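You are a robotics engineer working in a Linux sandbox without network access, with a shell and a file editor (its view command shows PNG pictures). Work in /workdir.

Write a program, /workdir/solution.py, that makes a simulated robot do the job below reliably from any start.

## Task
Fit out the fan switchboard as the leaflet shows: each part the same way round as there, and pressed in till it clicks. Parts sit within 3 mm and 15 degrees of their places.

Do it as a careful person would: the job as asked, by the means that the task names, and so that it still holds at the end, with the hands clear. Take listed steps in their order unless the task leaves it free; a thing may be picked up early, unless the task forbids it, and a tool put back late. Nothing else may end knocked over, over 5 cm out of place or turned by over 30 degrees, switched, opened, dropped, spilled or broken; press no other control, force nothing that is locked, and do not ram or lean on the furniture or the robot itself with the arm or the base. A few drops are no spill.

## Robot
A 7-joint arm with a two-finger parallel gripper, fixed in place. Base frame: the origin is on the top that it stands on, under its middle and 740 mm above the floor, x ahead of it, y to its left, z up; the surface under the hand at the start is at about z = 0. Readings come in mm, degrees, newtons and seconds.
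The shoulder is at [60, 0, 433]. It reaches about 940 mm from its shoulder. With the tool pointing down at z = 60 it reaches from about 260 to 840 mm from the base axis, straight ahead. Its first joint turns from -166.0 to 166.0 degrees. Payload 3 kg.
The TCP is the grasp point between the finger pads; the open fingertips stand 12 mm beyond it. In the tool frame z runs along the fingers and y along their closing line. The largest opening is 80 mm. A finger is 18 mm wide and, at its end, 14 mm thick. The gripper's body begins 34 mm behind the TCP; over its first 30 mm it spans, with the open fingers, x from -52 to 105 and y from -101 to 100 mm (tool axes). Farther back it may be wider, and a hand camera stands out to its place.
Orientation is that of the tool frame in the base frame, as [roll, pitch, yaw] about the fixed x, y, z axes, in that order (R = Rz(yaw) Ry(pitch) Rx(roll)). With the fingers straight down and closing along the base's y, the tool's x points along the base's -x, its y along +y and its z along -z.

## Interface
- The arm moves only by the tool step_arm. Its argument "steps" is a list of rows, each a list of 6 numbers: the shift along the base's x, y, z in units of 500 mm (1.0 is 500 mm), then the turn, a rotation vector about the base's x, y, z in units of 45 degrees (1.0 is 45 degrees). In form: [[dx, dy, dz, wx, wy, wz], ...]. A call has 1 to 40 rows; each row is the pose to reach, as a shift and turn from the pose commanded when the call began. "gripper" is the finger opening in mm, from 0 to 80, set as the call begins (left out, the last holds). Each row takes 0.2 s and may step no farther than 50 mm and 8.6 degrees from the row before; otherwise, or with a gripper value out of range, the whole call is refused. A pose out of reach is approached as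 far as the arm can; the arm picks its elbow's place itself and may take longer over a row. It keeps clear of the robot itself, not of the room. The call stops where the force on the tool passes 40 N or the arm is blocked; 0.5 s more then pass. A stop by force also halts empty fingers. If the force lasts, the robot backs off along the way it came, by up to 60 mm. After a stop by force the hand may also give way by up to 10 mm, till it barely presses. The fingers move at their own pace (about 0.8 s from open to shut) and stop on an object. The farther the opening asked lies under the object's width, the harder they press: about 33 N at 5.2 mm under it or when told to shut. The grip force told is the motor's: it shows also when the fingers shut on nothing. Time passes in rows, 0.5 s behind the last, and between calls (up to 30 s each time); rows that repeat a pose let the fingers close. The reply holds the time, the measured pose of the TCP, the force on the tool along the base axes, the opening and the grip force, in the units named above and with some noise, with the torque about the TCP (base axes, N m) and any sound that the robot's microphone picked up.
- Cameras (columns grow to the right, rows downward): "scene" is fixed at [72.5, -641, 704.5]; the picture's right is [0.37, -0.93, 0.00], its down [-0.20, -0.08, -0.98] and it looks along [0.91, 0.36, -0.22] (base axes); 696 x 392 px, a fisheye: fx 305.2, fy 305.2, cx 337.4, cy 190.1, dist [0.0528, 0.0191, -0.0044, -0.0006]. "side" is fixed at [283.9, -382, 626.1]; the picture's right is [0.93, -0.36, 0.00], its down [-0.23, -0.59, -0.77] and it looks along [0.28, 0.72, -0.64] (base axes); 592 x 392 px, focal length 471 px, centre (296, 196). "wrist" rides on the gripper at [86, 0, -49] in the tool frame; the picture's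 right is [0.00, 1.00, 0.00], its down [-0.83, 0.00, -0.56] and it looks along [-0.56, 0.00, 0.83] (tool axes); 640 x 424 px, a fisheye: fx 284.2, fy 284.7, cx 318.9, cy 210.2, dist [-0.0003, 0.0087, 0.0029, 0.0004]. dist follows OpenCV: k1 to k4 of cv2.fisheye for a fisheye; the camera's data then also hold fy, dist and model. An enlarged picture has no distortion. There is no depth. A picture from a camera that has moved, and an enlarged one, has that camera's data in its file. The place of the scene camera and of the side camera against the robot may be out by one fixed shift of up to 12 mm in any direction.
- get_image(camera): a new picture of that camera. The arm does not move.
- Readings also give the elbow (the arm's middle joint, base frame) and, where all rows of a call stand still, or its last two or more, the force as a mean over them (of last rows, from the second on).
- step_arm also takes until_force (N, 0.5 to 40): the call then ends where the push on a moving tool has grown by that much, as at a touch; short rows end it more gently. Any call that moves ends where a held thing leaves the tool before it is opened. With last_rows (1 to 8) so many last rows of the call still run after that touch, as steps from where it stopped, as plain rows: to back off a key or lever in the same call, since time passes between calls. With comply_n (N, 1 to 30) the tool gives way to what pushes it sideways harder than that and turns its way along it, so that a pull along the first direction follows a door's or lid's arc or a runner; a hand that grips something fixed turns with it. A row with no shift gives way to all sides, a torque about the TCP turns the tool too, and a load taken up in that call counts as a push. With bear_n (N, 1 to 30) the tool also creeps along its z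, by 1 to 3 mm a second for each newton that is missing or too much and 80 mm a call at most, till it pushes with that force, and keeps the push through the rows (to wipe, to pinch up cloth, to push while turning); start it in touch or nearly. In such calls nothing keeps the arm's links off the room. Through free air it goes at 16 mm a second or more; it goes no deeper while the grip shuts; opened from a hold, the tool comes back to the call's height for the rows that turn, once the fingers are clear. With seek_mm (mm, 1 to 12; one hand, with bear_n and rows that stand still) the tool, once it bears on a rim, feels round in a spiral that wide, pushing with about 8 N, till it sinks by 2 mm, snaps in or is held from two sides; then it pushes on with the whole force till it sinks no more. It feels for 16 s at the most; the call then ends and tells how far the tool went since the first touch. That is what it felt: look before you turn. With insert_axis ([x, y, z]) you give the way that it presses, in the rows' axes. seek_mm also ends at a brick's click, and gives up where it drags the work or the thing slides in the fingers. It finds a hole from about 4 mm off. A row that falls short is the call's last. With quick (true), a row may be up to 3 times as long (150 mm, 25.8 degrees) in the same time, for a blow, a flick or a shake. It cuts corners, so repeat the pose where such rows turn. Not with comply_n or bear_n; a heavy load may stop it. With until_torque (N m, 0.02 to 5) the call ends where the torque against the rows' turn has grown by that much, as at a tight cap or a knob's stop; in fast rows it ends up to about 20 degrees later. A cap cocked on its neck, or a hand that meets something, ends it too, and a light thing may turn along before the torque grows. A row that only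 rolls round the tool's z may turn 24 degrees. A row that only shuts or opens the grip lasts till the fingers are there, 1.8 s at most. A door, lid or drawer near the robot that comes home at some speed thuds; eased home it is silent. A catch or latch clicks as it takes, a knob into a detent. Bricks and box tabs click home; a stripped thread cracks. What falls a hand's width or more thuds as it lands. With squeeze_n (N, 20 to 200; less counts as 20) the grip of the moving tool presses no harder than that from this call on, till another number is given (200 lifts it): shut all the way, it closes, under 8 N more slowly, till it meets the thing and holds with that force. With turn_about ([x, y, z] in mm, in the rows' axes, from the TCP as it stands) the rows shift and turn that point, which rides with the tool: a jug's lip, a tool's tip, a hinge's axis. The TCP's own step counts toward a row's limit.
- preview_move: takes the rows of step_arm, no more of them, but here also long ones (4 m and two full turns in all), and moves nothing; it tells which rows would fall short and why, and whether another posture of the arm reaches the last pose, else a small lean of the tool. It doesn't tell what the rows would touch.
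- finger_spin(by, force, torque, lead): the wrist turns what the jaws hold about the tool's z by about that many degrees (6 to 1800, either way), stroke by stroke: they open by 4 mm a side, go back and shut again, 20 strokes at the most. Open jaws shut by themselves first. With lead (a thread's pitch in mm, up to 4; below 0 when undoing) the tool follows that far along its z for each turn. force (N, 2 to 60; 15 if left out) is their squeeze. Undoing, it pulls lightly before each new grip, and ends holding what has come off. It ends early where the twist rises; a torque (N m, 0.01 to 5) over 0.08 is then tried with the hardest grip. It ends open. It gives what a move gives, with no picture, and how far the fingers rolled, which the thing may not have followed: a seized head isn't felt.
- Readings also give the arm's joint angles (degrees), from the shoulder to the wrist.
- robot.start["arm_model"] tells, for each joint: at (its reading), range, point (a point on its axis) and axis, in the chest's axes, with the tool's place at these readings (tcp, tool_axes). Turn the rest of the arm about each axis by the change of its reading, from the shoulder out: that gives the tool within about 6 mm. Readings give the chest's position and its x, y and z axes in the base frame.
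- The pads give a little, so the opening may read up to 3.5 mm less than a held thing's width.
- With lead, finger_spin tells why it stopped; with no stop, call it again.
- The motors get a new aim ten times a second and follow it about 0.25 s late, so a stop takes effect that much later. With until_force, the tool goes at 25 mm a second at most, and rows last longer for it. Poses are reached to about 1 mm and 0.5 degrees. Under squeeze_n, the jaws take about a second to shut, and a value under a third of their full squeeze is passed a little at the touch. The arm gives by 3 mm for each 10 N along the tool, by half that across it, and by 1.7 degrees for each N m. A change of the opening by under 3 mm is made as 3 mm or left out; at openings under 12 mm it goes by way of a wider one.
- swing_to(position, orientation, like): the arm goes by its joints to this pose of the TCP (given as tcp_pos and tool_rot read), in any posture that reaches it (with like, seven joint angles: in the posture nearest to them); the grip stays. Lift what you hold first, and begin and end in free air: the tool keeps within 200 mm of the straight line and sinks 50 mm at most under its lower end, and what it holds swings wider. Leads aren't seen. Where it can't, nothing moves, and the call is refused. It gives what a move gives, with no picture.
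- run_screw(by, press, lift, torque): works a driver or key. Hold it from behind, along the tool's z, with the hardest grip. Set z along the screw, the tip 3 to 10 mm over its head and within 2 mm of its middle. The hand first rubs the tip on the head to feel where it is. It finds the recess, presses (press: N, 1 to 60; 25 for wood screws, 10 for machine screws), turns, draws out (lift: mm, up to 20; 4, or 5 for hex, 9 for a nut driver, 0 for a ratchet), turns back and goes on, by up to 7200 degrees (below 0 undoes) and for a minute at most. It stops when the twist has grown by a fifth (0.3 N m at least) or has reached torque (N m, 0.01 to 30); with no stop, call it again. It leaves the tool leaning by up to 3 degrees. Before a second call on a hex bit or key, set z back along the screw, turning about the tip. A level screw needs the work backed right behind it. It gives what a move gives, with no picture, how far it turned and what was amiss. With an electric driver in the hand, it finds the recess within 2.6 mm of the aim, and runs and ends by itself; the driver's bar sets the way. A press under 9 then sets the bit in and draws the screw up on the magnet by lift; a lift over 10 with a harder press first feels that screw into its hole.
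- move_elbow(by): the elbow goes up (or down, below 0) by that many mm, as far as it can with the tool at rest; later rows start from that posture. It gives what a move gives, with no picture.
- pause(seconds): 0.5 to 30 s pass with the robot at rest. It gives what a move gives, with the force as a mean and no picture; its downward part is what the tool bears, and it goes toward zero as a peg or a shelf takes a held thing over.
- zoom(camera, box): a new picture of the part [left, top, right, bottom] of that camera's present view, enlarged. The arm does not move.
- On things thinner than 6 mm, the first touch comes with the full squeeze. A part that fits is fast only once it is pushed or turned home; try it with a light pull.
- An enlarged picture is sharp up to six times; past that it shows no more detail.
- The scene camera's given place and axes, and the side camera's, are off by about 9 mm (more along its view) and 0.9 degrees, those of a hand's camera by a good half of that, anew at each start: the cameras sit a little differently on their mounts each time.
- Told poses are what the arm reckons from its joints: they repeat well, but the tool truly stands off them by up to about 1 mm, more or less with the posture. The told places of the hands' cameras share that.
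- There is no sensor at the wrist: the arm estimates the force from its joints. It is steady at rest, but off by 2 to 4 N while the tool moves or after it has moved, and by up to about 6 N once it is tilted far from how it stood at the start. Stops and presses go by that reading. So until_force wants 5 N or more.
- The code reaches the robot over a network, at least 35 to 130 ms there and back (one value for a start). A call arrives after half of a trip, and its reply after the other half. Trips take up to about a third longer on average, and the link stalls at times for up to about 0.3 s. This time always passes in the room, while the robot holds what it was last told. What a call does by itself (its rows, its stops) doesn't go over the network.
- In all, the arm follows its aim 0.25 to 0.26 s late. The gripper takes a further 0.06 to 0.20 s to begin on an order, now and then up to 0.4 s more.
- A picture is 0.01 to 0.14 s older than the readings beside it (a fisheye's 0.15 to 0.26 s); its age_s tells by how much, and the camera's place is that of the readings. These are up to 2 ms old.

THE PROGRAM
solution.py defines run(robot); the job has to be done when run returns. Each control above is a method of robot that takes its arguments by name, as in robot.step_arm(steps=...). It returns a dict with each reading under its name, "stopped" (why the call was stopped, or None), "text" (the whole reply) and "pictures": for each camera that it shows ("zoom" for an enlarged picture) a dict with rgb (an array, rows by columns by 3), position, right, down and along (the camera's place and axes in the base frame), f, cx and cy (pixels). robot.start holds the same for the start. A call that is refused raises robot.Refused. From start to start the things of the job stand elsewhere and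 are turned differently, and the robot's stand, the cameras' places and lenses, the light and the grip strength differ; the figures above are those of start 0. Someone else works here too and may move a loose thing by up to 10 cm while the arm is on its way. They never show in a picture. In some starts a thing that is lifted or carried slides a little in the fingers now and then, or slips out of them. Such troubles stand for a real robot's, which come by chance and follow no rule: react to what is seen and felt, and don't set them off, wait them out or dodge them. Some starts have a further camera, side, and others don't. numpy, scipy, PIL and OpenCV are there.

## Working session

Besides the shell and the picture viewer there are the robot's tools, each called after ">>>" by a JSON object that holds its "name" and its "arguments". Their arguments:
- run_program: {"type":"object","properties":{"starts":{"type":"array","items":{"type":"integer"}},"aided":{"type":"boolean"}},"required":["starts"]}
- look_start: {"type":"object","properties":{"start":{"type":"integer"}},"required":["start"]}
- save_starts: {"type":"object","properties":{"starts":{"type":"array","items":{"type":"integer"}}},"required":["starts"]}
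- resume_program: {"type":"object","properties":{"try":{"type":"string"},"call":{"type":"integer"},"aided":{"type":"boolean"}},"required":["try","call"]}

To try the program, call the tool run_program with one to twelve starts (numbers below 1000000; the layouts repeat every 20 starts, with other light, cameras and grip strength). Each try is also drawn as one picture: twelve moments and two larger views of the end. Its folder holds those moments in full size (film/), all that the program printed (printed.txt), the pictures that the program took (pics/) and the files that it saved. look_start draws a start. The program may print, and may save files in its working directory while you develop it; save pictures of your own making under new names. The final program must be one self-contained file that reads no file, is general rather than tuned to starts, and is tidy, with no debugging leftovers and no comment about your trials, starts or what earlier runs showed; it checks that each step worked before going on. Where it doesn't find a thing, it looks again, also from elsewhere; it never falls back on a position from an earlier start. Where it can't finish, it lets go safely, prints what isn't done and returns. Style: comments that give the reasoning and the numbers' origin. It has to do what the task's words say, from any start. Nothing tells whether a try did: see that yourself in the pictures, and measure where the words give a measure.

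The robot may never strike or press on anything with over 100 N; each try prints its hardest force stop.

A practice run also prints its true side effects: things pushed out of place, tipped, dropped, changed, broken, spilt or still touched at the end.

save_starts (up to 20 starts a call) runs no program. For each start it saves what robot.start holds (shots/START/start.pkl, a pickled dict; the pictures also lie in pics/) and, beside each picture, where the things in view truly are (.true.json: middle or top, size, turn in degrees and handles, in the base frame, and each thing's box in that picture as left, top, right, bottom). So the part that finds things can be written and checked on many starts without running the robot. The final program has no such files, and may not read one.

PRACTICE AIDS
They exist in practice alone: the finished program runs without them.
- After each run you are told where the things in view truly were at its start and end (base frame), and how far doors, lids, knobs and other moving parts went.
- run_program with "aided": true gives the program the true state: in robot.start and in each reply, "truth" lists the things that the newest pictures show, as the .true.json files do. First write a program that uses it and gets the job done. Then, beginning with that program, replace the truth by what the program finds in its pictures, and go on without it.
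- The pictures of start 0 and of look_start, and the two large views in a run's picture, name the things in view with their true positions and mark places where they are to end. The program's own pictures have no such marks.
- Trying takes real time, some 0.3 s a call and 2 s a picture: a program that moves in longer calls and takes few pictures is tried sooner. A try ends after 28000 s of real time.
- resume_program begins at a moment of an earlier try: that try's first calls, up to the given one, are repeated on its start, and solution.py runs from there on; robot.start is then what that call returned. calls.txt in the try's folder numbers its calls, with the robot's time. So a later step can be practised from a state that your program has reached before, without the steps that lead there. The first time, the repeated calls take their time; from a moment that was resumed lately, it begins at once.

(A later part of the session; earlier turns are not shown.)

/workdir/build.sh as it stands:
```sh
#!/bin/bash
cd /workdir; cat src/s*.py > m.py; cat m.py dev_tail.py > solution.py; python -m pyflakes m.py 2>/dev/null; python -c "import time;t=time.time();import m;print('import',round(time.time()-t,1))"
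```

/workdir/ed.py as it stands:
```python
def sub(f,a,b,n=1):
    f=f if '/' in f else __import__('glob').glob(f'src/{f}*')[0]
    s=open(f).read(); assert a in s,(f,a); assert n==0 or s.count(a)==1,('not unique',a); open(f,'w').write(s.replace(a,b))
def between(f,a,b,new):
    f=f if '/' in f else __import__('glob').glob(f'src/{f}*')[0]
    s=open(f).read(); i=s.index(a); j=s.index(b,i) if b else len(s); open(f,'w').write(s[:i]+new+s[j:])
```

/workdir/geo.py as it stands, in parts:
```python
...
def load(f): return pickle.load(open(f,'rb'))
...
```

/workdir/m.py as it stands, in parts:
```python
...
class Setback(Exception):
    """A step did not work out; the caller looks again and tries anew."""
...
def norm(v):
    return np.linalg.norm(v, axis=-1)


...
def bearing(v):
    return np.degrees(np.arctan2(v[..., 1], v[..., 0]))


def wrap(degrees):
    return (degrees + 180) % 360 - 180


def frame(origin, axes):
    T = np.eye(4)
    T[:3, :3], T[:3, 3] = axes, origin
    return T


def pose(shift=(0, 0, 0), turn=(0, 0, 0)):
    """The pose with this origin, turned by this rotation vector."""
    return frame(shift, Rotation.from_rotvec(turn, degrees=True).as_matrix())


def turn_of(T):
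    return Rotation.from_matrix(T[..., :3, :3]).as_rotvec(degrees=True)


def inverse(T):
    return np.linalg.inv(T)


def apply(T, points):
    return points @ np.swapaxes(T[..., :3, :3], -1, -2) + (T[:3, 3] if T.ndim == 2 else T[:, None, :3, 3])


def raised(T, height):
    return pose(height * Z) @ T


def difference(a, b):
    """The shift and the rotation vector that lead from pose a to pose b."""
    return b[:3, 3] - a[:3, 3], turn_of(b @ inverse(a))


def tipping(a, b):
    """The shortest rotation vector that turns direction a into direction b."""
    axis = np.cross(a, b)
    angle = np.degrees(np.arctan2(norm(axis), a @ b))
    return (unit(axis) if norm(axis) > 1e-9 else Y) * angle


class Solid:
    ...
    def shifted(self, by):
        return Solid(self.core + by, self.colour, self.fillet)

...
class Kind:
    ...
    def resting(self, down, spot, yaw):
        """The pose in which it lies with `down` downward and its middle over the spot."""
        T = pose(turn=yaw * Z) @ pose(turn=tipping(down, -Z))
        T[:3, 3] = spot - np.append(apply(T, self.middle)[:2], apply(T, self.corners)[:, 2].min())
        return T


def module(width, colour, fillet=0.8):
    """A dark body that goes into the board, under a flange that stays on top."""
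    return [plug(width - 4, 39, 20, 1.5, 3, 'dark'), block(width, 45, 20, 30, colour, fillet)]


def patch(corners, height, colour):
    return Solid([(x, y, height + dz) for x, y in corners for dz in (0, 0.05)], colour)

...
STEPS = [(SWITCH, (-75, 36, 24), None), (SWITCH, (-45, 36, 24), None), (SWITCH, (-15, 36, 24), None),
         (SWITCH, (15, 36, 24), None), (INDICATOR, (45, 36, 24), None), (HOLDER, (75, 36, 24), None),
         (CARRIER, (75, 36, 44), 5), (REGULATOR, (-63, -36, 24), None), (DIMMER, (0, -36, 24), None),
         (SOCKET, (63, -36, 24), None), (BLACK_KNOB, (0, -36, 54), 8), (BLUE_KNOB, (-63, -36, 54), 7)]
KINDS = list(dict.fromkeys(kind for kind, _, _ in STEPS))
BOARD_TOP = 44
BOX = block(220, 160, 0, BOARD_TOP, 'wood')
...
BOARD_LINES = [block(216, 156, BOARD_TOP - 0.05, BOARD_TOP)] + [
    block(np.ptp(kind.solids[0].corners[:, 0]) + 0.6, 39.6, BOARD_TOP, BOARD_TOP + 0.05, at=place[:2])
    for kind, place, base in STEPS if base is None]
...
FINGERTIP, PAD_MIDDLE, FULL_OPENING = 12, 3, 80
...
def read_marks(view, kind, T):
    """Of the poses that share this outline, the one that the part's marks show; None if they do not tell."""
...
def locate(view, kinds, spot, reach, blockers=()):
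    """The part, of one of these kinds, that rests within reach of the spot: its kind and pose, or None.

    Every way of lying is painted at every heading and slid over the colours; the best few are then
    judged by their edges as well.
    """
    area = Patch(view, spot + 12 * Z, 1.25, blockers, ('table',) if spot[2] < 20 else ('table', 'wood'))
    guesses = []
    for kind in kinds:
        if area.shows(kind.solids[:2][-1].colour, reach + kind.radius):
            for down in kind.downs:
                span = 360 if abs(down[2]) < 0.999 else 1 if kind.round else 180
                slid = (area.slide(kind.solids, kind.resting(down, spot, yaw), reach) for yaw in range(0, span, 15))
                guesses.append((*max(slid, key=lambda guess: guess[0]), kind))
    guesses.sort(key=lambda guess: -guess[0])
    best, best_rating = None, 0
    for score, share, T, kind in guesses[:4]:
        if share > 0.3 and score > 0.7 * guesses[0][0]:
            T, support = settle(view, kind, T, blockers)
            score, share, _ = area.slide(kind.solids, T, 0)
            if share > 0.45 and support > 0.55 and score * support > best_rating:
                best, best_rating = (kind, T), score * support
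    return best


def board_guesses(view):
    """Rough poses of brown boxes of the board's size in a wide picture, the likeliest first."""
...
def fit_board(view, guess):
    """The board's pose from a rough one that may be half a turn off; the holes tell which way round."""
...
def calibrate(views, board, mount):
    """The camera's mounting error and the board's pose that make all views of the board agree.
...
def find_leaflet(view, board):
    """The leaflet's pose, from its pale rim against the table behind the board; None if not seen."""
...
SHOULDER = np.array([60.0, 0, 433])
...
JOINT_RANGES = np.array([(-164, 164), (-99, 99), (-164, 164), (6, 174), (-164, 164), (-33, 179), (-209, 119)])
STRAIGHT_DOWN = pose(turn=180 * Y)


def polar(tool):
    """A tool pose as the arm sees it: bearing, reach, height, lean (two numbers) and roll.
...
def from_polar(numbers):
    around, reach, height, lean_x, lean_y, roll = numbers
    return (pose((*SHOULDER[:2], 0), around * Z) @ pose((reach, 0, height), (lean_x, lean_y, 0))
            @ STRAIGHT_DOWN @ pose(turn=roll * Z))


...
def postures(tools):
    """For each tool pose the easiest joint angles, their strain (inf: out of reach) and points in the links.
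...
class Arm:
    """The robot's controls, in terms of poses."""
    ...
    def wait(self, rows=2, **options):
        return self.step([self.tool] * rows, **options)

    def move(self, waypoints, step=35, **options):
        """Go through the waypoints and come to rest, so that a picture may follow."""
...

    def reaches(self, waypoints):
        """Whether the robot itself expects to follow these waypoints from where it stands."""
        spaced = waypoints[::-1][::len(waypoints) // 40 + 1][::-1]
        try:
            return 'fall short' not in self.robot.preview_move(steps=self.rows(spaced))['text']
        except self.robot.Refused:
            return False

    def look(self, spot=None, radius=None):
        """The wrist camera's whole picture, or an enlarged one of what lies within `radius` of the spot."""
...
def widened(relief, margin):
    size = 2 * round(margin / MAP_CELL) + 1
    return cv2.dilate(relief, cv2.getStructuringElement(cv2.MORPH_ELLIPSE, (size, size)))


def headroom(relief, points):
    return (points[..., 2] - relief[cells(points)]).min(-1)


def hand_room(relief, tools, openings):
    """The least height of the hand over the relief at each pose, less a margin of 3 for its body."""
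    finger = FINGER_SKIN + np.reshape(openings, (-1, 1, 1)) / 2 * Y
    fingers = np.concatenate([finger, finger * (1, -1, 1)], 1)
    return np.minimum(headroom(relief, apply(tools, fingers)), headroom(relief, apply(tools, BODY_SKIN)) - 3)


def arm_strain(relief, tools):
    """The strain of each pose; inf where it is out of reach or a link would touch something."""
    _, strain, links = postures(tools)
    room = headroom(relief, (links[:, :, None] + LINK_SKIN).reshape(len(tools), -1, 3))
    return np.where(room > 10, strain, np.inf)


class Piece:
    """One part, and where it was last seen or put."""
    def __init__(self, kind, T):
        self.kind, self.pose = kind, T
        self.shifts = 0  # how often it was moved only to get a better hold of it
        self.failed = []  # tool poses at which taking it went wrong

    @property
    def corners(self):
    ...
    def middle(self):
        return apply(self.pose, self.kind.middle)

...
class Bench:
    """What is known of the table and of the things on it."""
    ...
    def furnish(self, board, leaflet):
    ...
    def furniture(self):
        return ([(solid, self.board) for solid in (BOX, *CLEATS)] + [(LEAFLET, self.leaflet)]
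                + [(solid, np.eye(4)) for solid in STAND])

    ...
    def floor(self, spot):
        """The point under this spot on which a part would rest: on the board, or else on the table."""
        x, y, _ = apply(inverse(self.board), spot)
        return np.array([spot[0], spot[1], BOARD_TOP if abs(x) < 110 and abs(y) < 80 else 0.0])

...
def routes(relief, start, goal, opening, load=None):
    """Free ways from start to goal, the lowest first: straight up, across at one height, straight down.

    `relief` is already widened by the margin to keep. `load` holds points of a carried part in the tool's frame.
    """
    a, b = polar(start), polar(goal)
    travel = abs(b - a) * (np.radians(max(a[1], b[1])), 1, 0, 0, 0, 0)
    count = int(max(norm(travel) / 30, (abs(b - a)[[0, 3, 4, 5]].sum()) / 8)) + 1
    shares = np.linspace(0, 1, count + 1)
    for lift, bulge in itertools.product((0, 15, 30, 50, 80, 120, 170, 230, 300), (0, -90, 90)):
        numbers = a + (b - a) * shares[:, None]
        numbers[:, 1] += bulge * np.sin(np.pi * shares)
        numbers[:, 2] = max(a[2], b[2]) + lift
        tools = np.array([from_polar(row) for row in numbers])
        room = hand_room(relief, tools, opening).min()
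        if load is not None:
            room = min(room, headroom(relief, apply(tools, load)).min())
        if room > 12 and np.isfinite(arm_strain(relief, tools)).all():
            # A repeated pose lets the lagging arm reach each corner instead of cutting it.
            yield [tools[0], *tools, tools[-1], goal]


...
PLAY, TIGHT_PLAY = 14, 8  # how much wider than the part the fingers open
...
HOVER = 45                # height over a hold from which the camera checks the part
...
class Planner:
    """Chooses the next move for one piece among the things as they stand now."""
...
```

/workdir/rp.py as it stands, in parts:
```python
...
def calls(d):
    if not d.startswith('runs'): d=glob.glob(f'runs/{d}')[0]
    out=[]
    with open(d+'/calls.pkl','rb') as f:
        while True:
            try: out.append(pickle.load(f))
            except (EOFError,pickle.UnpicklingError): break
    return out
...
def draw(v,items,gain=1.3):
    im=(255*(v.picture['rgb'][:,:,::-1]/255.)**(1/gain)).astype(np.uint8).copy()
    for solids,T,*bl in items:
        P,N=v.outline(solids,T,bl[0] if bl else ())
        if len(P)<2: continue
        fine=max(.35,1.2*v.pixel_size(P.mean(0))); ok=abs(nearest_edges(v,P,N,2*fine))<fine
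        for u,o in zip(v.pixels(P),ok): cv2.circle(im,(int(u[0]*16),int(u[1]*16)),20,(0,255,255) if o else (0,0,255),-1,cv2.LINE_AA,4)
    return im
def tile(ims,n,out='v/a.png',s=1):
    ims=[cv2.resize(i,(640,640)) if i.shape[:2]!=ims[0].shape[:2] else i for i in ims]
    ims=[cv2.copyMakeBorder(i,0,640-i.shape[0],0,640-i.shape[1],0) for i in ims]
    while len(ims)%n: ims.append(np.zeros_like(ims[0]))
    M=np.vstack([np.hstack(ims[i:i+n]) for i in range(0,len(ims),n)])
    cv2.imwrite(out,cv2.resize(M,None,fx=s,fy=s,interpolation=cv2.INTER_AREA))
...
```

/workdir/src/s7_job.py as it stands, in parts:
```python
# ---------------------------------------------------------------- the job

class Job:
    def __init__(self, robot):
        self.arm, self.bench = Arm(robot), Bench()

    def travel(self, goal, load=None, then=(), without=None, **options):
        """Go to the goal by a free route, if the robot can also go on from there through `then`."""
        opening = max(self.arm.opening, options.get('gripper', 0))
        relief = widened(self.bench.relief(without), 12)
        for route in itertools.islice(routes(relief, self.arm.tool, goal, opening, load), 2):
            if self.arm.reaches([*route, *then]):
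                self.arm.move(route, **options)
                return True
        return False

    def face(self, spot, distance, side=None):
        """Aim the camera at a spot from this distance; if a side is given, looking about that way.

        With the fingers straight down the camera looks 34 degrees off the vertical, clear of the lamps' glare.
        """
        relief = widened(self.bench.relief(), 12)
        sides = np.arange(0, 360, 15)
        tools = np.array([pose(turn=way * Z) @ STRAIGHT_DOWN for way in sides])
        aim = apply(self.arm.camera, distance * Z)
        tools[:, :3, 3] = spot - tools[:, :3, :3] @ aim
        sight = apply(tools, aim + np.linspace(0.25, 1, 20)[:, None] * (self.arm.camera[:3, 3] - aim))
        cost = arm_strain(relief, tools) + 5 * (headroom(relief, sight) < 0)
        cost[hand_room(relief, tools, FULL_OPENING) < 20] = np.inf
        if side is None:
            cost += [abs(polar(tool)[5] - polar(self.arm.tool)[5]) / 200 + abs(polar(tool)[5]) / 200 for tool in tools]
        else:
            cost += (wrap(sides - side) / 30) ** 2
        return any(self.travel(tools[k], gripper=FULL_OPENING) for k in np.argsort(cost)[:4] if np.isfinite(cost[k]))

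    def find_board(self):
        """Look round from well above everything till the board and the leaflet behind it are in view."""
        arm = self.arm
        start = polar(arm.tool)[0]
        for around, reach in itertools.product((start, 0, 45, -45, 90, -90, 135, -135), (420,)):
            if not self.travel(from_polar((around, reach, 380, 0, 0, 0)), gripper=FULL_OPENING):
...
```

```bash
cd /workdir; python - <<'E'
from ed import *
sub('s4','''    def reaches(self, waypoints):''','''    def feel(self, goal):
        """Creep straight to the goal, but stop at a touch and ease off. Gives the way that was left."""
        if not self.step([*between(self.tool, goal, 5), goal], until_force=TOUCH):
            return 0.0
        left = norm(difference(self.tool, goal)[0])
        self.ease()
        return left

    def ease(self):
        """Rise by as much as the arm has given way, so that it no longer presses down."""
        self.step([raised(self.tool, GIVE * max(0, self.reading['wrist_force'][2]))] * 2)

    def unwind(self):
        """Over many moves the elbow drifts aside; swing it back to the posture that the plans assume."""
        joints, strain, _ = postures(self.tool[None])
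        drift = abs(joints[0] - self.reading['joint angles']).max()
        if drift > 20 and np.isfinite(strain[0]):
            # By the arm's model the tool sags by up to drift^2 / 85 mm on the way.
            self.step(between(self.tool, raised(self.tool, min(drift ** 2 / 85, 60)), 35))
            try:
                self.reading = self.robot.swing_to(position=self.reading['tcp_pos'], orientation=self.reading['tool_rot'],
                                                   like=joints[0].tolist())
            except self.robot.Refused:
                print('The elbow stays as it is.')

    def reaches(self, waypoints):''')
sub('s4','''STRAIGHT_DOWN = pose(turn=180 * Y)
''','''STRAIGHT_DOWN = pose(turn=180 * Y)
GIVE = 0.3  # mm for each newton along the tool
TOUCH = 8   # the force reading is off by up to 6 N, so only this much is surely a touch
''')
sub('s5','''            # A repeated pose lets the lagging arm reach each corner instead of cutting it.
            yield [tools[0], *tools, tools[-1], goal]''','''            # The repeated pose lets the lagging arm reach the corner instead of cutting it.
            yield [tools[0], *tools]''')
sub('s5','''    """Free ways from start to goal, the lowest first: straight up, across at one height, straight down.''','''    """Free ways from start to a point above the goal, the lowest first: straight up, then across.''')
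sub('s3','''                guesses.append((*max(slid, key=lambda guess: guess[0]), kind))''','''                guesses.append((*max(slid, key=lambda guess: guess[0]), kind))''')
sub('s3','''            if share > 0.45 and support > 0.55 and score * support > best_rating:
                best, best_rating = (kind, T), score * support''','''            # A plain knob looks the same from either end, and parts seldom lie on their face.
            rating = score * support * (0.8 if T[2, 2] < -0.5 else 1)
            if share > 0.45 and support > 0.55 and rating > best_rating:
                best, best_rating = (kind, T), rating''')
open('src/s7_job.py','w').write('''

# ---------------------------------------------------------------- the job

# Pictures of these spots, in the board's frame, cover the job's share of the bench.
SEARCH_SPOTS = [(110, -170), (330, -130), (330, 120), (110, 130), (-110, 130), (-340, 130), (-340, -140), (-110, -170)]
PUSH = 30        # the most that the arm can bear down with; a push fit needs up to 25
MOVE_LIMIT = 14  # tries for one step, before it is given up


class Job:
    def __init__(self, robot):
        self.arm, self.bench = Arm(robot), Bench()
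        self.load = None  # the piece in the fingers, and its hold

    # ------------------------------------------------------------ getting about

    def travel(self, goal, then=(), **options):
        """Go to the goal by a free route, if the robot can also go on from there through `then`."""
        arm = self.arm
        piece, hold = self.load or (None, None)
        points = apply(hold.held, piece.kind.corners) if piece else None
        opening = max(arm.opening, options.get('gripper', 0))
        relief = widened(self.bench.relief(piece), 12)
        for route in itertools.islice(routes(relief, arm.tool, goal, opening, points), 2):
            if arm.reaches([*route, goal, *then]):
                arm.move(route, **options)
                arm.unwind()
                arm.move([goal])
                return True
        return False

    def face(self, spot, distance, side=None):
        """Aim the camera at a spot from this distance; if a side is given, looking about that way.

        With the fingers straight down the camera looks 34 degrees off the vertical, clear of the lamps' glare.
        """
        relief = widened(self.bench.relief(), 12)
        sides = np.arange(0, 360, 15)
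        tools = np.array([pose(turn=way * Z) @ STRAIGHT_DOWN for way in sides])
        aim = apply(self.arm.camera, distance * Z)
        tools[:, :3, 3] = spot - tools[:, :3, :3] @ aim
        sight = apply(tools, aim + np.linspace(0.25, 1, 20)[:, None] * (self.arm.camera[:3, 3] - aim))
        cost = arm_strain(relief, tools) + 5 * (headroom(relief, sight) < 0)
        cost[hand_room(relief, tools, FULL_OPENING) < 20] = np.inf
        if side is None:
            cost += [abs(polar(tool)[5] - polar(self.arm.tool)[5]) / 200 + abs(polar(tool)[5]) / 200 for tool in tools]
        else:
            cost += (wrap(sides - side) / 30) ** 2
        return any(self.travel(tools[k], gripper=FULL_OPENING) for k in np.argsort(cost)[:4] if np.isfinite(cost[k]))

    # ------------------------------------------------------------ finding things

    def find_board(self):
        """Look round from well above everything till the board is in view."""
        arm = self.arm
        start = polar(arm.tool)[0]
        for around, reach in itertools.product((start, 0, 45, -45, 90, -90, 135, -135), (420,)):
            if not self.travel(from_polar((around, reach, 380, 0, 0, 0)), gripper=FULL_OPENING):
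                continue
            for guess in board_guesses(arm.look()):
                view = arm.look(apply(guess, BOARD_TOP * Z), 180)
                board, support = fit_board(view, guess)
                if support > 0.75:
                    return view, pose((*board[:2, 3], 0), bearing(board[:3, 0]) * Z)
        raise Setback('the board is nowhere to be seen')

    def survey(self):
        """Find the board and the leaflet, calibrate the camera and look the whole bench over."""
        arm, bench = self.arm, self.bench
        view, board = self.find_board()
        views, top = [view], apply(board, BOARD_TOP * Z)
        facing, leaflet = bearing(board[:3, 1]), None
        for side in (facing, facing + 40, facing - 40):
            if self.face(apply(board, 100 * Y), 500, side):
                views.append(arm.look(top, 170))
                board, arm.mount = calibrate(views, board, arm.mount)
                leaflet = find_leaflet(arm.look(), board)
                if leaflet is not None:
                    break
        if leaflet is None:
            raise Setback('the leaflet is nowhere to be seen')
        bench.furnish(board, leaflet)
        for side in (facing - 90, facing, facing + 90):
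            if self.face(top, 230, side):
                views.append(arm.look(top, 150))
                board, arm.mount = calibrate(views, board, arm.mount)
        bench.furnish(board, leaflet)
        for x, y in SEARCH_SPOTS:
            self.scan(apply(board, x * X + y * Y))

    def scan(self, spot, side=None):
        if self.face(spot, 380, side):
            self.bench.scan(self.arm.look(spot, 170), spot)

    def find(self, kind, near):
        """The loose parts of a kind. If none is known, search from `near` outward, and then from other sides."""
        bench = self.bench
        spots = [near * (1, 1, 0)] + sorted((apply(bench.board, x * X + y * Y) for x, y in SEARCH_SPOTS),
                                            key=lambda spot: norm(spot - near))
        views = itertools.product((None, 70, -70, 180), spots)
        while not any(piece.kind is kind for piece in bench.loose):
            turn, spot = next(views, (None, None))
            if spot is None:
                return []
            self.scan(spot, turn and bearing(spot - SHOULDER) + turn)
        return [piece for piece in bench.loose if piece.kind is kind]

    def confirm(self, piece):
        """Look at the piece from close by and note how it lies. Gives the shift from where it was expected."""
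        bench, kind, expected = self.bench, piece.kind, piece.pose
        view = self.arm.look(piece.middle, 60)
        blockers = bench.furniture() + bench.blockers(piece.middle, piece)
        found = locate(view, [kind], bench.floor(piece.middle), 25, blockers)
        if not found:
            bench.loose.remove(piece)
            raise Setback(f'the {kind.name} is not where it was')
        twins = [found[1] @ pose(turn=turn * Z) for turn in kind.turns]
        piece.pose = min(twins, key=lambda twin: norm(difference(expected, twin)[1]))
        if piece.upright and kind.marks:
            marked = read_marks(view, kind, piece.pose)
            if marked is None:
                raise Setback(f'the marks on the {kind.name} cannot be read')
            piece.pose = marked

    # ------------------------------------------------------------ handling

    def approach(self, piece, plan):
        """Hover over the piece for the best move that `plan` offers, till a look confirms that move."""
        arm = self.arm
        for _ in range(4):
            moves = plan()
            near = [move for move in moves if move.cost < moves[0].cost + 1 and self.hovers(move.hold)]
            if near and piece.confirmed_at is arm.reading:
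                return [move for move in moves if move.hold is near[0].hold]
            holds = list(dict.fromkeys(move.hold for move in moves))[:5]
            if not any(self.travel(raised(hold.tool, HOVER), [hold.tool], gripper=hold.opening) for hold in holds):
                return []
            self.confirm(piece)
            piece.confirmed_at = arm.reading
        return []

    def hovers(self, hold):
        shift, turn = difference(self.arm.tool, raised(hold.tool, HOVER))
        return norm(shift) < 15 and norm(turn) < 16

    def take(self, piece, hold):
        arm = self.arm
        piece.failed.append(hold.tool)
        arm.move([raised(hold.tool, HOVER)], gripper=hold.opening)
        if arm.feel(hold.tool) > 3:
            raise Setback('the fingers met something on the way down')
        arm.wait(gripper=0)
        self.load = piece, hold
        self.check_grip()
        arm.move([raised(arm.tool, 20)], step=10)
        self.check_grip()
        piece.failed.pop()

    def gripping(self):
        """The pads give, so the opening reads up to 3.5 under the part's width."""
        return self.load is not None and -5 < self.arm.opening - self.load[1].width < 2.5

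    def check_grip(self):
        if not self.gripping():
            raise Setback(f'the {self.load[0].kind.name} is not in the fingers as planned')

    def carry(self, goals, height):
        """Bring the load to this height over the first of the goals that can be reached; gives that goal."""
        _, hold = self.load
        for goal in goals[:6]:
            tool = goal @ inverse(hold.held)
            if self.travel(raised(tool, height), [tool]):
                self.check_grip()
                return goal
        raise Setback('there is no way to carry the part on')

    def release(self, play):
        arm = self.arm
        _, hold = self.load
        arm.wait(3, gripper=min(hold.width + play, FULL_OPENING))
        self.load = None
        arm.move([raised(arm.tool, HOVER)], step=15)

    def put_down(self, goals):
        piece, hold = self.load
        goal = self.carry(goals, 35)
        if self.arm.feel(raised(goal @ inverse(hold.held), 0.5)) > 6:
            raise Setback('something is in the way on the table')
        # Once let go, it settles on the nearest of its flat sides.
        piece.pose = piece.kind.settled(goal)
        self.release(TIGHT_PLAY + 2)

    def line_up(self, goal):
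        """From one picture of the held part and the board: the tool's pose that would have the part home.

        Errors of the camera and the arm shift both alike, so they drop out.
        """
        arm, bench = self.arm, self.bench
        piece, hold = self.load
        kind = piece.kind
        view = arm.look(apply(arm.tool @ hold.held, kind.middle), 75)
        # Between the pads it can slide along them and turn about the closing line, but little else.
        T, support = fit_edges(view, kind.solids, arm.tool @ hold.held, (4, 1.5, 4, 1, 8, 1),
                               arm.tool @ pose(PAD_MIDDLE * Z))
        marked = read_marks(view, kind, T)
        if support < 0.5 or marked is None:
            raise Setback(f'the {kind.name} is not seen in the fingers')
        hold.held = inverse(arm.tool) @ marked
        board = self.board_in(view, [(solid, T) for solid in kind.solids])
        return board @ inverse(bench.board) @ goal @ inverse(hold.held)

    def board_in(self, view, blockers):
        """Where this view has the board, going by its rim, its empty holes and the parts already fitted."""
        bench = self.bench
        solids = BOARD_LINES + [solid.shifted(STEPS[step][1]) for step, piece in bench.fitted.items()
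                                for solid in piece.kind.solids[piece.kind.skirt > 0:]]
        board, support = fit_edges(view, solids, bench.board, (2.5, 2.5, 1.5, 0.2, 0.2, 0.5),
                                   frame(view.tool[:3, 3], bench.board[:3, :3]), blockers)
        return board if support > 0.5 else bench.board

    def press_in(self, home):
        """Push the part down till it clicks; a small spiral finds the hole if it lands on the rim."""
        arm = self.arm
        arm.feel(home)
        clicked = False
        for options in ({'seek_mm': 3}, {}):
            arm.wait(10, bear_n=PUSH, **options)
            clicked |= 'snap' in arm.reading['text']
            arm.ease()
            if clicked:
                break
        return clicked

    def fit(self, goals, step):
        arm, bench = self.arm, self.bench
        piece, hold = self.load
        kind = piece.kind
        # 25 over its seat's rim the part clears everything that is already fitted.
        goal = self.carry(goals, kind.depth + 25)
        for height in (8, 4):
            home = self.line_up(goal)
            arm.move([raised(home, kind.depth + height)], step=10)
        clicked = self.press_in(home)
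        piece.pose = arm.tool @ hold.held
        self.release(TIGHT_PLAY + 1)
        self.verify(piece, goal)
        piece.pose = goal
        bench.loose.remove(piece)
        bench.fitted[step] = piece

    def verify(self, piece, goal):
        bench, kind = self.bench, piece.kind
        view = self.arm.look(apply(goal, kind.middle), 75)
        board = self.board_in(view, [(solid, piece.pose) for solid in kind.solids])
        seat = board @ inverse(bench.board) @ goal
        blockers = [(BOX, board)] + bench.blockers(piece.middle, piece)
        T, support = fit_edges(view, kind.solids, seat, (0.5, 0.5, 6, 1, 1, 1), seat, blockers)
        return (inverse(seat) @ T)[:3, 3], support

    def advance(self, piece, step):
        """Make one move with the piece: stand it up, shift it or fit it."""
        seat = self.bench.board @ pose(STEPS[step][1])
        moves = self.approach(piece, lambda: Planner(self.bench, piece).moves(seat))
        if not moves:
            raise Setback(f'the {piece.kind.name} cannot be got at')
        self.take(piece, moves[0].hold)
        goals = [move.goal for move in moves]
        if moves[0].purpose == 'fit':
            self.fit(goals, step)
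        else:
            self.put_down(goals)
            piece.shifts += moves[0].purpose == 'shift'

    def complete(self, step):
        kind = STEPS[step][0]
        near = self.bench.board[:3, 3]
        for _ in range(MOVE_LIMIT):
            pieces = self.find(kind, near)
            piece = min(pieces, key=lambda piece: (len(piece.failed), not piece.upright, norm(piece.middle - SHOULDER)))
            self.advance(piece, step)
            if step in self.bench.fitted:
                return True
        return False


def run(robot):
    job = Job(robot)
    job.survey()
    for step in range(len(STEPS)):
        job.complete(step)
''')
sub('s5','''        self.failed = []  # tool poses at which taking it went wrong
''','''        self.failed = []  # tool poses at which taking it went wrong
        self.confirmed_at = None
''')
sub('s2','''        T[:3, 3] = spot - np.append(apply(T, self.middle)[:2], apply(T, self.corners)[:, 2].min())
        return T
''','''        T[:3, 3] = spot - np.append(apply(T, self.middle)[:2], apply(T, self.corners)[:, 2].min())
        return T

    def settled(self, T):
        """The pose that it drops into when it is let go on the table, nearly at rest."""
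        downs = [pose(turn=turn * Z)[:3, :3] @ down for down in self.downs for turn in self.turns]
        down = min((T[:3, :3] @ down for down in downs), key=lambda down: down[2])
        foot = apply(T, self.middle) * (1, 1, 0)
        T = pose(foot, tipping(down, -Z)) @ pose(-foot) @ T
        return raised(T, -apply(T, self.corners)[:, 2].min())
''')
open('dev_tail.py','w').write('''

# ---- development only: record all calls for replay, trace, checkpoint
import pickle as _pickle, time as _time, traceback as _tb, zlib as _zlib, os as _os, sys as _sys
_run = run
np.set_printoptions(suppress=True, precision=1, linewidth=200)
_logf = None
def _log(*a):
    if _logf: print(*a, file=_logf, flush=True)
_print = print
def print(*a, **k):
    _print(*a, **k)
    if 'file' not in k: _log('PRINT', *a)


class _Recorder:
    def __init__(self, robot):
        self.r, self.Refused, self.start = robot, robot.Refused, robot.start
        self.f = open('calls.pkl', 'wb'); self.n = 0
        self.dump('start', {}, robot.start)

    def dump(self, name, kw, reply):
        if isinstance(reply, dict):
            reply = dict(reply)
            reply['pictures'] = {k: dict(p, rgb=cv2.imencode('.png', p['rgb'])[1]) for k, p in (reply.get('pictures') or {}).items() if k in ('wrist', 'zoom')}
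        _pickle.dump((name, kw, reply), self.f); self.f.flush()

    def __getattr__(self, name):
        def call(**kw):
            self.n += 1
            try:
                reply = getattr(self.r, name)(**kw)
            except self.Refused as e:
                self.dump(name, kw, str(e)); _log('      REFUSED', self.n, name, e); raise
            self.dump(name, kw, reply)
            if name == 'preview_move' and 'fall short' in reply['text']:
                _log('      PREVIEW', self.n, reply['text'][reply['text'].find('('):][:160].replace('\\n', ' '))
            if name == 'swing_to': _log('      swing', self.n)
            if reply.get('stopped') or 'heard' in reply['text'] or 'bear_n' in kw:
                _log('      call', self.n, 't', reply.get('clock'), {k: v for k, v in kw.items() if k != 'steps'}, reply.get('tcp_pos'), 'F', reply.get('wrist_force'), 'w', reply.get('width'),
                      '|'.join(l[:90] for l in reply['text'].split('\\n') if l.startswith(('heard', 'stopped', 'the tool'))))
            return reply
        return call


_R = None
def _pp(T): return f'{T[:3, 3]} up{T[2, 2]:.2f} y{bearing(T[:3, 1]):.0f}'
def _dd(a, b):
    D = inverse(a) @ b
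    return f'{D[:3, 3]} {turn_of(D)}'
def _wrap(cls, name, before=None, after=None):
    if not hasattr(cls, name): return
    f = getattr(cls, name)
    def g(self, *a, **k):
        s = before(self, *a, **k) if before else None
        try: r = f(self, *a, **k)
        except Setback as e:
            if not getattr(e, 'logged', 0): _log('   SETBACK', _R.n, 'in', name, e); e.logged = 1
            raise
        if after: after(self, r, s, *a, **k)
        return r
    setattr(cls, name, g)
_sup = []
_fe = fit_edges
def fit_edges(*a, **k):
    r = _fe(*a, **k); _sup.append(round(float(r[1]), 2)); del _sup[:-5]; return r
def _state(j):
    b = j.bench
    P = lambda p: (KINDS.index(p.kind), {k: v for k, v in p.__dict__.items() if k not in ('kind', 'confirmed_at')})
    return dict(mount=j.arm.mount, board=b.board, leaflet=b.leaflet, bare=b.bare, clutter=b.clutter, loose=[P(p) for p in b.loose], fitted={s: P(p) for s, p in b.fitted.items()})
def _restore(j, S):
    def P(e):
        p = Piece(KINDS[e[0]], None); p.__dict__.update(e[1]); return p
    b = j.bench; j.arm.mount = S['mount']; b.furnish(S['board'], S['leaflet']); b.bare, b.clutter = S['bare'], S['clutter']
    b.loose = [P(e) for e in S['loose']]; b.fitted = {s: P(e) for s, e in S['fitted'].items()}
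def _adv(j, piece, step):
    if _logf: open(f'ck_{_R.n:04d}.z', 'wb').write(_zlib.compress(_pickle.dumps(_state(j)), 1))
    _log(f'== {_R.n} t{j.arm.reading["clock"]:.0f} step {step} {piece.kind.name} {_pp(piece.pose)}')
_wrap(Job, 'advance', _adv)
_wrap(Job, 'survey', None, lambda j, r, s: _log('survey', _R.n, _pp(j.bench.board), 'mount', _dd(np.eye(4), j.arm.mount), len(j.bench.loose), 'parts'))
_wrap(Job, 'scan', lambda j, *a: list(j.bench.loose), lambda j, r, s, spot, *a: _log('   scan', _R.n, spot[:2].round(), '+', [f'{p.kind.name} {p.middle.round()} up{p.pose[2,2]:.1f}' for p in j.bench.loose if p not in s], '-', [p.kind.name for p in s if p not in j.bench.loose]))
_wrap(Job, 'confirm', lambda j, p: p.pose, lambda j, r, s, p: _log('   confirm', _R.n, _dd(s, p.pose), _sup[-3:]))
_wrap(Job, 'take', None, lambda j, r, s, p, h: _log('   take', _R.n, polar(h.tool).round(), f'w {h.width:.1f} reads {j.arm.opening} cost {h.cost:.1f}'))
_wrap(Job, 'put_down', None, lambda j, r, s, *a: _log('   put', _R.n, polar(j.arm.tool).round()))
_wrap(Job, 'board_in', None, lambda j, r, s, v, *a: _log('      board', _dd(frame(v.tool[:3, 3], j.bench.board[:3, :3]), r @ inverse(j.bench.board) @ frame(v.tool[:3, 3], j.bench.board[:3, :3])), _sup[-1:]))
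_wrap(Job, 'line_up', lambda j, *a: j.arm.tool @ j.load[1].held, lambda j, r, s, *a: _log('   line_up', _R.n, 'in hand', _dd(s, j.arm.tool @ j.load[1].held), _sup[-2:-1], 'home', _dd(j.arm.tool, r)))
_wrap(Job, 'press_in', None, lambda j, r, s, home, *a: _log('   press', _R.n, r, _dd(home, j.arm.tool), 'F', j.arm.reading['wrist_force']))
_wrap(Job, 'verify', None, lambda j, r, s, *a: _log('   verify', _R.n, r, _sup[-1:]))
for _n in ('approach', 'carry', 'fit', 'recover', 'release', 'travel'): _wrap(Job, _n)


def run(robot):
    global _R, _logf
    t = _time.process_time(); _logf = open('log.txt', 'w')
    if 'wrist' not in (robot.start.get('pictures') or {}):
        robot.start['pictures'] = _pickle.load(open('/workdir/shots/0/start.pkl', 'rb'))['pictures'] and robot.get_image(camera='wrist')['pictures']
        S = _pickle.loads(_zlib.decompress(open(open('/workdir/resume.txt').read().strip(), 'rb').read()))
        Job.survey = lambda j: _restore(j, S)
    _R = _Recorder(robot)
    try:
        _run(_R)
    except Exception:
        print(_tb.format_exc()[-900:])
    print('calls', _R.n, 'cpu', round(_time.process_time() - t))
''')
sub('s7','''    for step in range(len(STEPS)):
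        job.complete(step)''','''    for step in range(len(STEPS)):
        if step not in job.bench.fitted:
            job.complete(step)''')
E
./build.sh
```

```text
import 0.5
```

>>> {"name": "run_program", "arguments": {"starts": [0]}}

```text
start 0: the program ran to its end; ended at 281 s after 161 calls; force stops 0; side effects: sb switch is still touched; picture: runs/012_start0/film.png
truly, at the start (base frame, mm): white switch module middle [760.0, 284.0, 11.0], turned 22.0 degrees; white switch module middle [659.0, 405.0, 11.0], turned 156.0 degrees; white switch module middle [649.0, 39.0, 11.0], turned -114.0 degrees; white switch module middle [732.0, 375.0, 11.0], turned -154.0 degrees; red indicator module middle [446.0, 306.0, 11.0], turned -159.0 degrees; ivory fuse holder middle [816.0, 334.0, 11.0], turned 32.0 degrees; cream fan regulator middle [413.0, -14.0, 20.0], turned -43.0 degrees; grey dimmer module middle [728.0, 116.0, 11.0], turned 25.0 degrees; white socket module middle [392.0, 219.0, 15.0], turned 48.0 degrees; green fuse carrier middle [564.0, 355.0, 8.0], turned 138.0 degrees; blue regulator knob middle [275.0, 173.0, 8.0], turned 148.0 degrees; black dimmer knob middle [391.0, 45.0, 8.0], turned 174.0 degrees
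truly, at the end (base frame, mm): white switch module middle [760.0, 284.0, 11.0], turned 22.0 degrees; white switch module middle [611.0, 158.0, 87.0], turned -135.0 degrees; white switch module middle [633.0, 181.0, 42.0], turned -135.0 degrees; white switch module middle [732.0, 375.0, 11.0], turned -154.0 degrees; red indicator module middle [446.0, 306.0, 11.0], turned -159.0 degrees; ivory fuse holder middle [816.0, 334.0, 11.0], turned 32.0 degrees; cream fan regulator middle [413.0, -14.0, 20.0], turned -43.0 degrees; grey dimmer module middle [728.0, 116.0, 11.0], turned 25.0 degrees; white socket module middle [392.0, 219.0, 15.0], turned 48.0 degrees; green fuse carrier middle [564.0, 355.0, 8.0], turned 138.0 degrees; blue regulator knob middle [275.0, 173.0, 8.0], turned 148.0 degrees; black dimmer knob middle [391.0, 45.0, 8.0], turned 174.0 degrees; fan switchboard middle [554.0, 153.0, 23.0], turned -135.0 degrees; leaflet middle [768.0, -57.0, 133.0], turned -135.0 degrees
ll last):
  File "solution.py", line 1623, in run
    _run(_R)
    ~~~~^^^^
  File "solution.py", line 1522, in run
    job.complete(step)
    ~~~~~~~~~~~~^^^^^^
  File "solution.py", line 1511, in complete
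    self.advance(piece, step)
    ~~~~~~~~~~~~^^^^^^^^^^^^^
  File "solution.py", line 1578, in g
    try: r = f(self, *a, **k)
             ~^^^^^^^^^^^^^^^
  File "solution.py", line 1500, in advance
    self.fit(goals, step)
    ~~~~~~~~^^^^^^^^^^^^^
  File "solution.py", line 1578, in g
    try: r = f(self, *a, **k)
             ~^^^^^^^^^^^^^^^
  File "solution.py", line 1472, in fit
    home = self.line_up(goal)
  File "solution.py", line 1578, in g
    try: r = f(self, *a, **k)
             ~^^^^^^^^^^^^^^^
  File "solution.py", line 1438, in line_up
    raise Setback(f'the {kind.name} is not seen in the fingers')
<run_path>.Setback: the white switch is not seen in the fingers

calls 161 cpu 25
```

```bash
cd /workdir; cat runs/012_start0/log.txt | cut -c1-330; python - <<'E'
from rp import *
C=calls('012_start0'); ns=[n for n,c in enumerate(C) if c[0]=='zoom'][-9:]
V=views('012_start0',only=ns); print(ns)
tile([draw(v,[]) for v in V.values()],3,s=.75)
E
```

```text
      swing 23
   scan 33 [357. 195.] + ['white socket [394. 218.  13.] up1.0', 'red indicator [445. 304.  11.] up0.1', 'blue regulator knob [278. 171.   8.] up1.0', 'black dimmer knob [393.  44.   8.] up1.0'] - []
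   scan 37 [230.  11.] + [] - []
      swing 41
   scan 43 [ 407. -166.] + ['cream fan regulator [414. -15.  13.] up1.0'] - ['black dimmer knob']
   scan 47 [569. -17.] + ['white switch [650.  35.  11.] up0.1', 'grey dimmer [735. 118.  11.] up0.1', 'black dimmer knob [393.  44.   9.] up-0.0'] - []
   scan 51 [725. 138.] + ['white switch [764. 284.  11.] up0.1', 'ivory fuse holder [818. 333.  11.] up0.1'] - []
   scan 55 [887. 301.] + ['white switch [731. 372.  11.] up0.1'] - []
      swing 59
   scan 61 [697. 492.] + ['white switch [658. 405.  11.] up0.1'] - []
      swing 65
   scan 67 [513. 350.] + ['green fuse carrier [567. 354.   8.] up-0.0'] - []
survey 67 [555.2 152.3   0. ] up1.00 y-45 mount [4.4 2.3 1. ] [ 0.2  0.2 -0.4] 12 parts
== 67 t122 step 0 white switch [644.   21.7   9.1] up0.12 y156
   confirm 71 [ 0.1  0.6 -0.3] [ 0.1 -0.1 -0.1] [0.93, 0.89, 0.38]
   take 75 [  4. 585.  14.   0.   0.  28.] w 36.7 reads 32.5 cost 1.2
      swing 79
   put 83 [-26. 444.  60.  -0.  -0.  91.]
== 83 t153 step 0 white switch [ 439.  -197.3    9.1] up0.12 y63
      swing 89
   confirm 91 [ 0.6 -1.3  4.4] [-1.2 -0.5  0.1] [0.89, 0.38, 0.74]
   take 95 [ -28.  458.   16.   -1.   32. -181.] w 45.0 reads 44.4 cost 1.3
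      swing 100
      call 102 t 187.6 {'until_force': 8} [454.8, -210.7, 32.7] F [-3.7, 0.2, 0.9] w 44.4 stopped in row 8: the force on the tool changed by as much as was asked; the commanded pos
   put 105 [-28. 447.  78. -43.  26. -60.]
== 105 t191 step 0 white switch [ 452. -212.    0.] up1.00 y-58
      swing 109
   confirm 111 [-0.9  2.1 -0.2] [  0.9  -0.2 179.1] [0.38, 0.74, 0.93]
   take 115 [-28. 448.  34.   0.   0. -59.] w 45.0 reads 44.1 cost 0.0
      swing 120
      board [0.2 0.8 0.3] [0. 0. 0.] [0.89]
   line_up 122 in hand [-0.7  0.2 -0.8] [ 0.1  0.7 -0.1] [0.75] home [-1.2  1.3 44.3] [ 0.3 -1.  -0.1]
      board [ 0.2  0.4 -0. ] [ 0.1 -0.   0. ] [0.9]
   line_up 124 in hand [ 2.5  1.4 -0.6] [ 0.2 -1.2 -0.1] [0.82] home [ 1.9 -2.2 27. ] [ 0.1  0.9 -0.3]
      call 126 t 224.0 {'until_force': 8} [634.2, 181.6, 78.2] F [-0.5, 0.2, 0.6] w 44.1 stopped in row 3: the force on the tool changed by as much as was asked; the commanded pos
      call 128 t 230.3 {'bear_n': 30, 'seek_mm': 3} [632.0, 179.8, 57.6] F [-2.3, -0.5, 3.9] w 44.1 the tool went since the first touch: [-2.8, -1.7, -20.6]|heard: snap|stopped in row 10: it sank and bears again, or is held from two sides; the commanded pose 
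   press 129 True [-1.7  0.2  1.4] [ 0.2 -0.7 -0.1] F [0.2, 0.4, -1.5]
      board [-0.2  0.8  0. ] [0. 0. 0.] [0.94]
   verify 132 (array([ 0. ,  0.1, -0. ]), np.float64(0.921875)) [0.92]
== 132 t234 step 1 white switch [644.5 410.9   9.1] up0.12 y65
   confirm 136 [ 0.5 -0.4 -0.8] [ 0.1 -0.1  0.1] [0.94, 0.92, 0.83]
      call 138 t 245.2 {'until_force': 8} [666.8, 399.8, 15.7] F [-1.3, 1.0, 1.8] w 59.1 stopped in row 11: the force on the tool changed by as much as was asked; the commanded po
   take 141 [  33.  727.   15.   19.   12. -122.] w 45.1 reads 45.1 cost 2.1
      call 145 t 258.2 {'until_force': 8} [475.7, 430.8, 29.4] F [-1.3, -1.5, 0.4] w 45.1 stopped in row 8: the force on the tool changed by as much as was asked; the commanded pos
   put 148 [ 46. 599.  75. -49.  29. -60.]
== 148 t262 step 1 white switch [475.7 429.    0. ] up1.00 y16
   confirm 152 [ 0.6  0.9 -0.1] [  0.7  -0.2 179.9] [0.92, 0.83, 0.92]
   take 156 [ 46. 598.  34.   0.   0. -60.] w 45.0 reads 44.1 cost 0.0
   SETBACK 161 in line_up the white switch is not seen in the fingers
PRINT ll last):
  File "solution.py", line 1623, in run
    _run(_R)
    ~~~~^^^^
  File "solution.py", line 1522, in run
    job.complete(step)
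    ~~~~~~~~~~~~^^^^^^
  File "solution.py", line 1511, in complete
    self.advance(piece, step)
    ~~~~~~~~~~~~^^^^^^^^^^^^^
  File "solution.py", line 1578, in g
    try: r = f(self, *a, **k)
             ~^^^^^^^^^^^^^^^
  File "solution.py", line 1500, in advance
    self.fit(goals, step)
    ~~~~~~~~^^^^^^^^^^^^^
  File "solution.py", line 1578, in g
    try: r = f(self, *a, **k)
             ~^^^^^^^^^^^^^^^
  File "solution.py", line 1472, in fit
    home = self.line_up(goal)
  File "solution.py", line 1578, in g
    try: r = f(self, *a, **k)
             ~^^^^^^^^^^^^^^^
  File "solution.py", line 1438, in line_up
    raise Setback(f'the {kind.name} is not seen in the fingers')
<run_path>.Setback: the white switch is not seen in the fingers

PRINT calls 161 cpu 25
[71, 91, 111, 122, 124, 132, 136, 152, 161]
```

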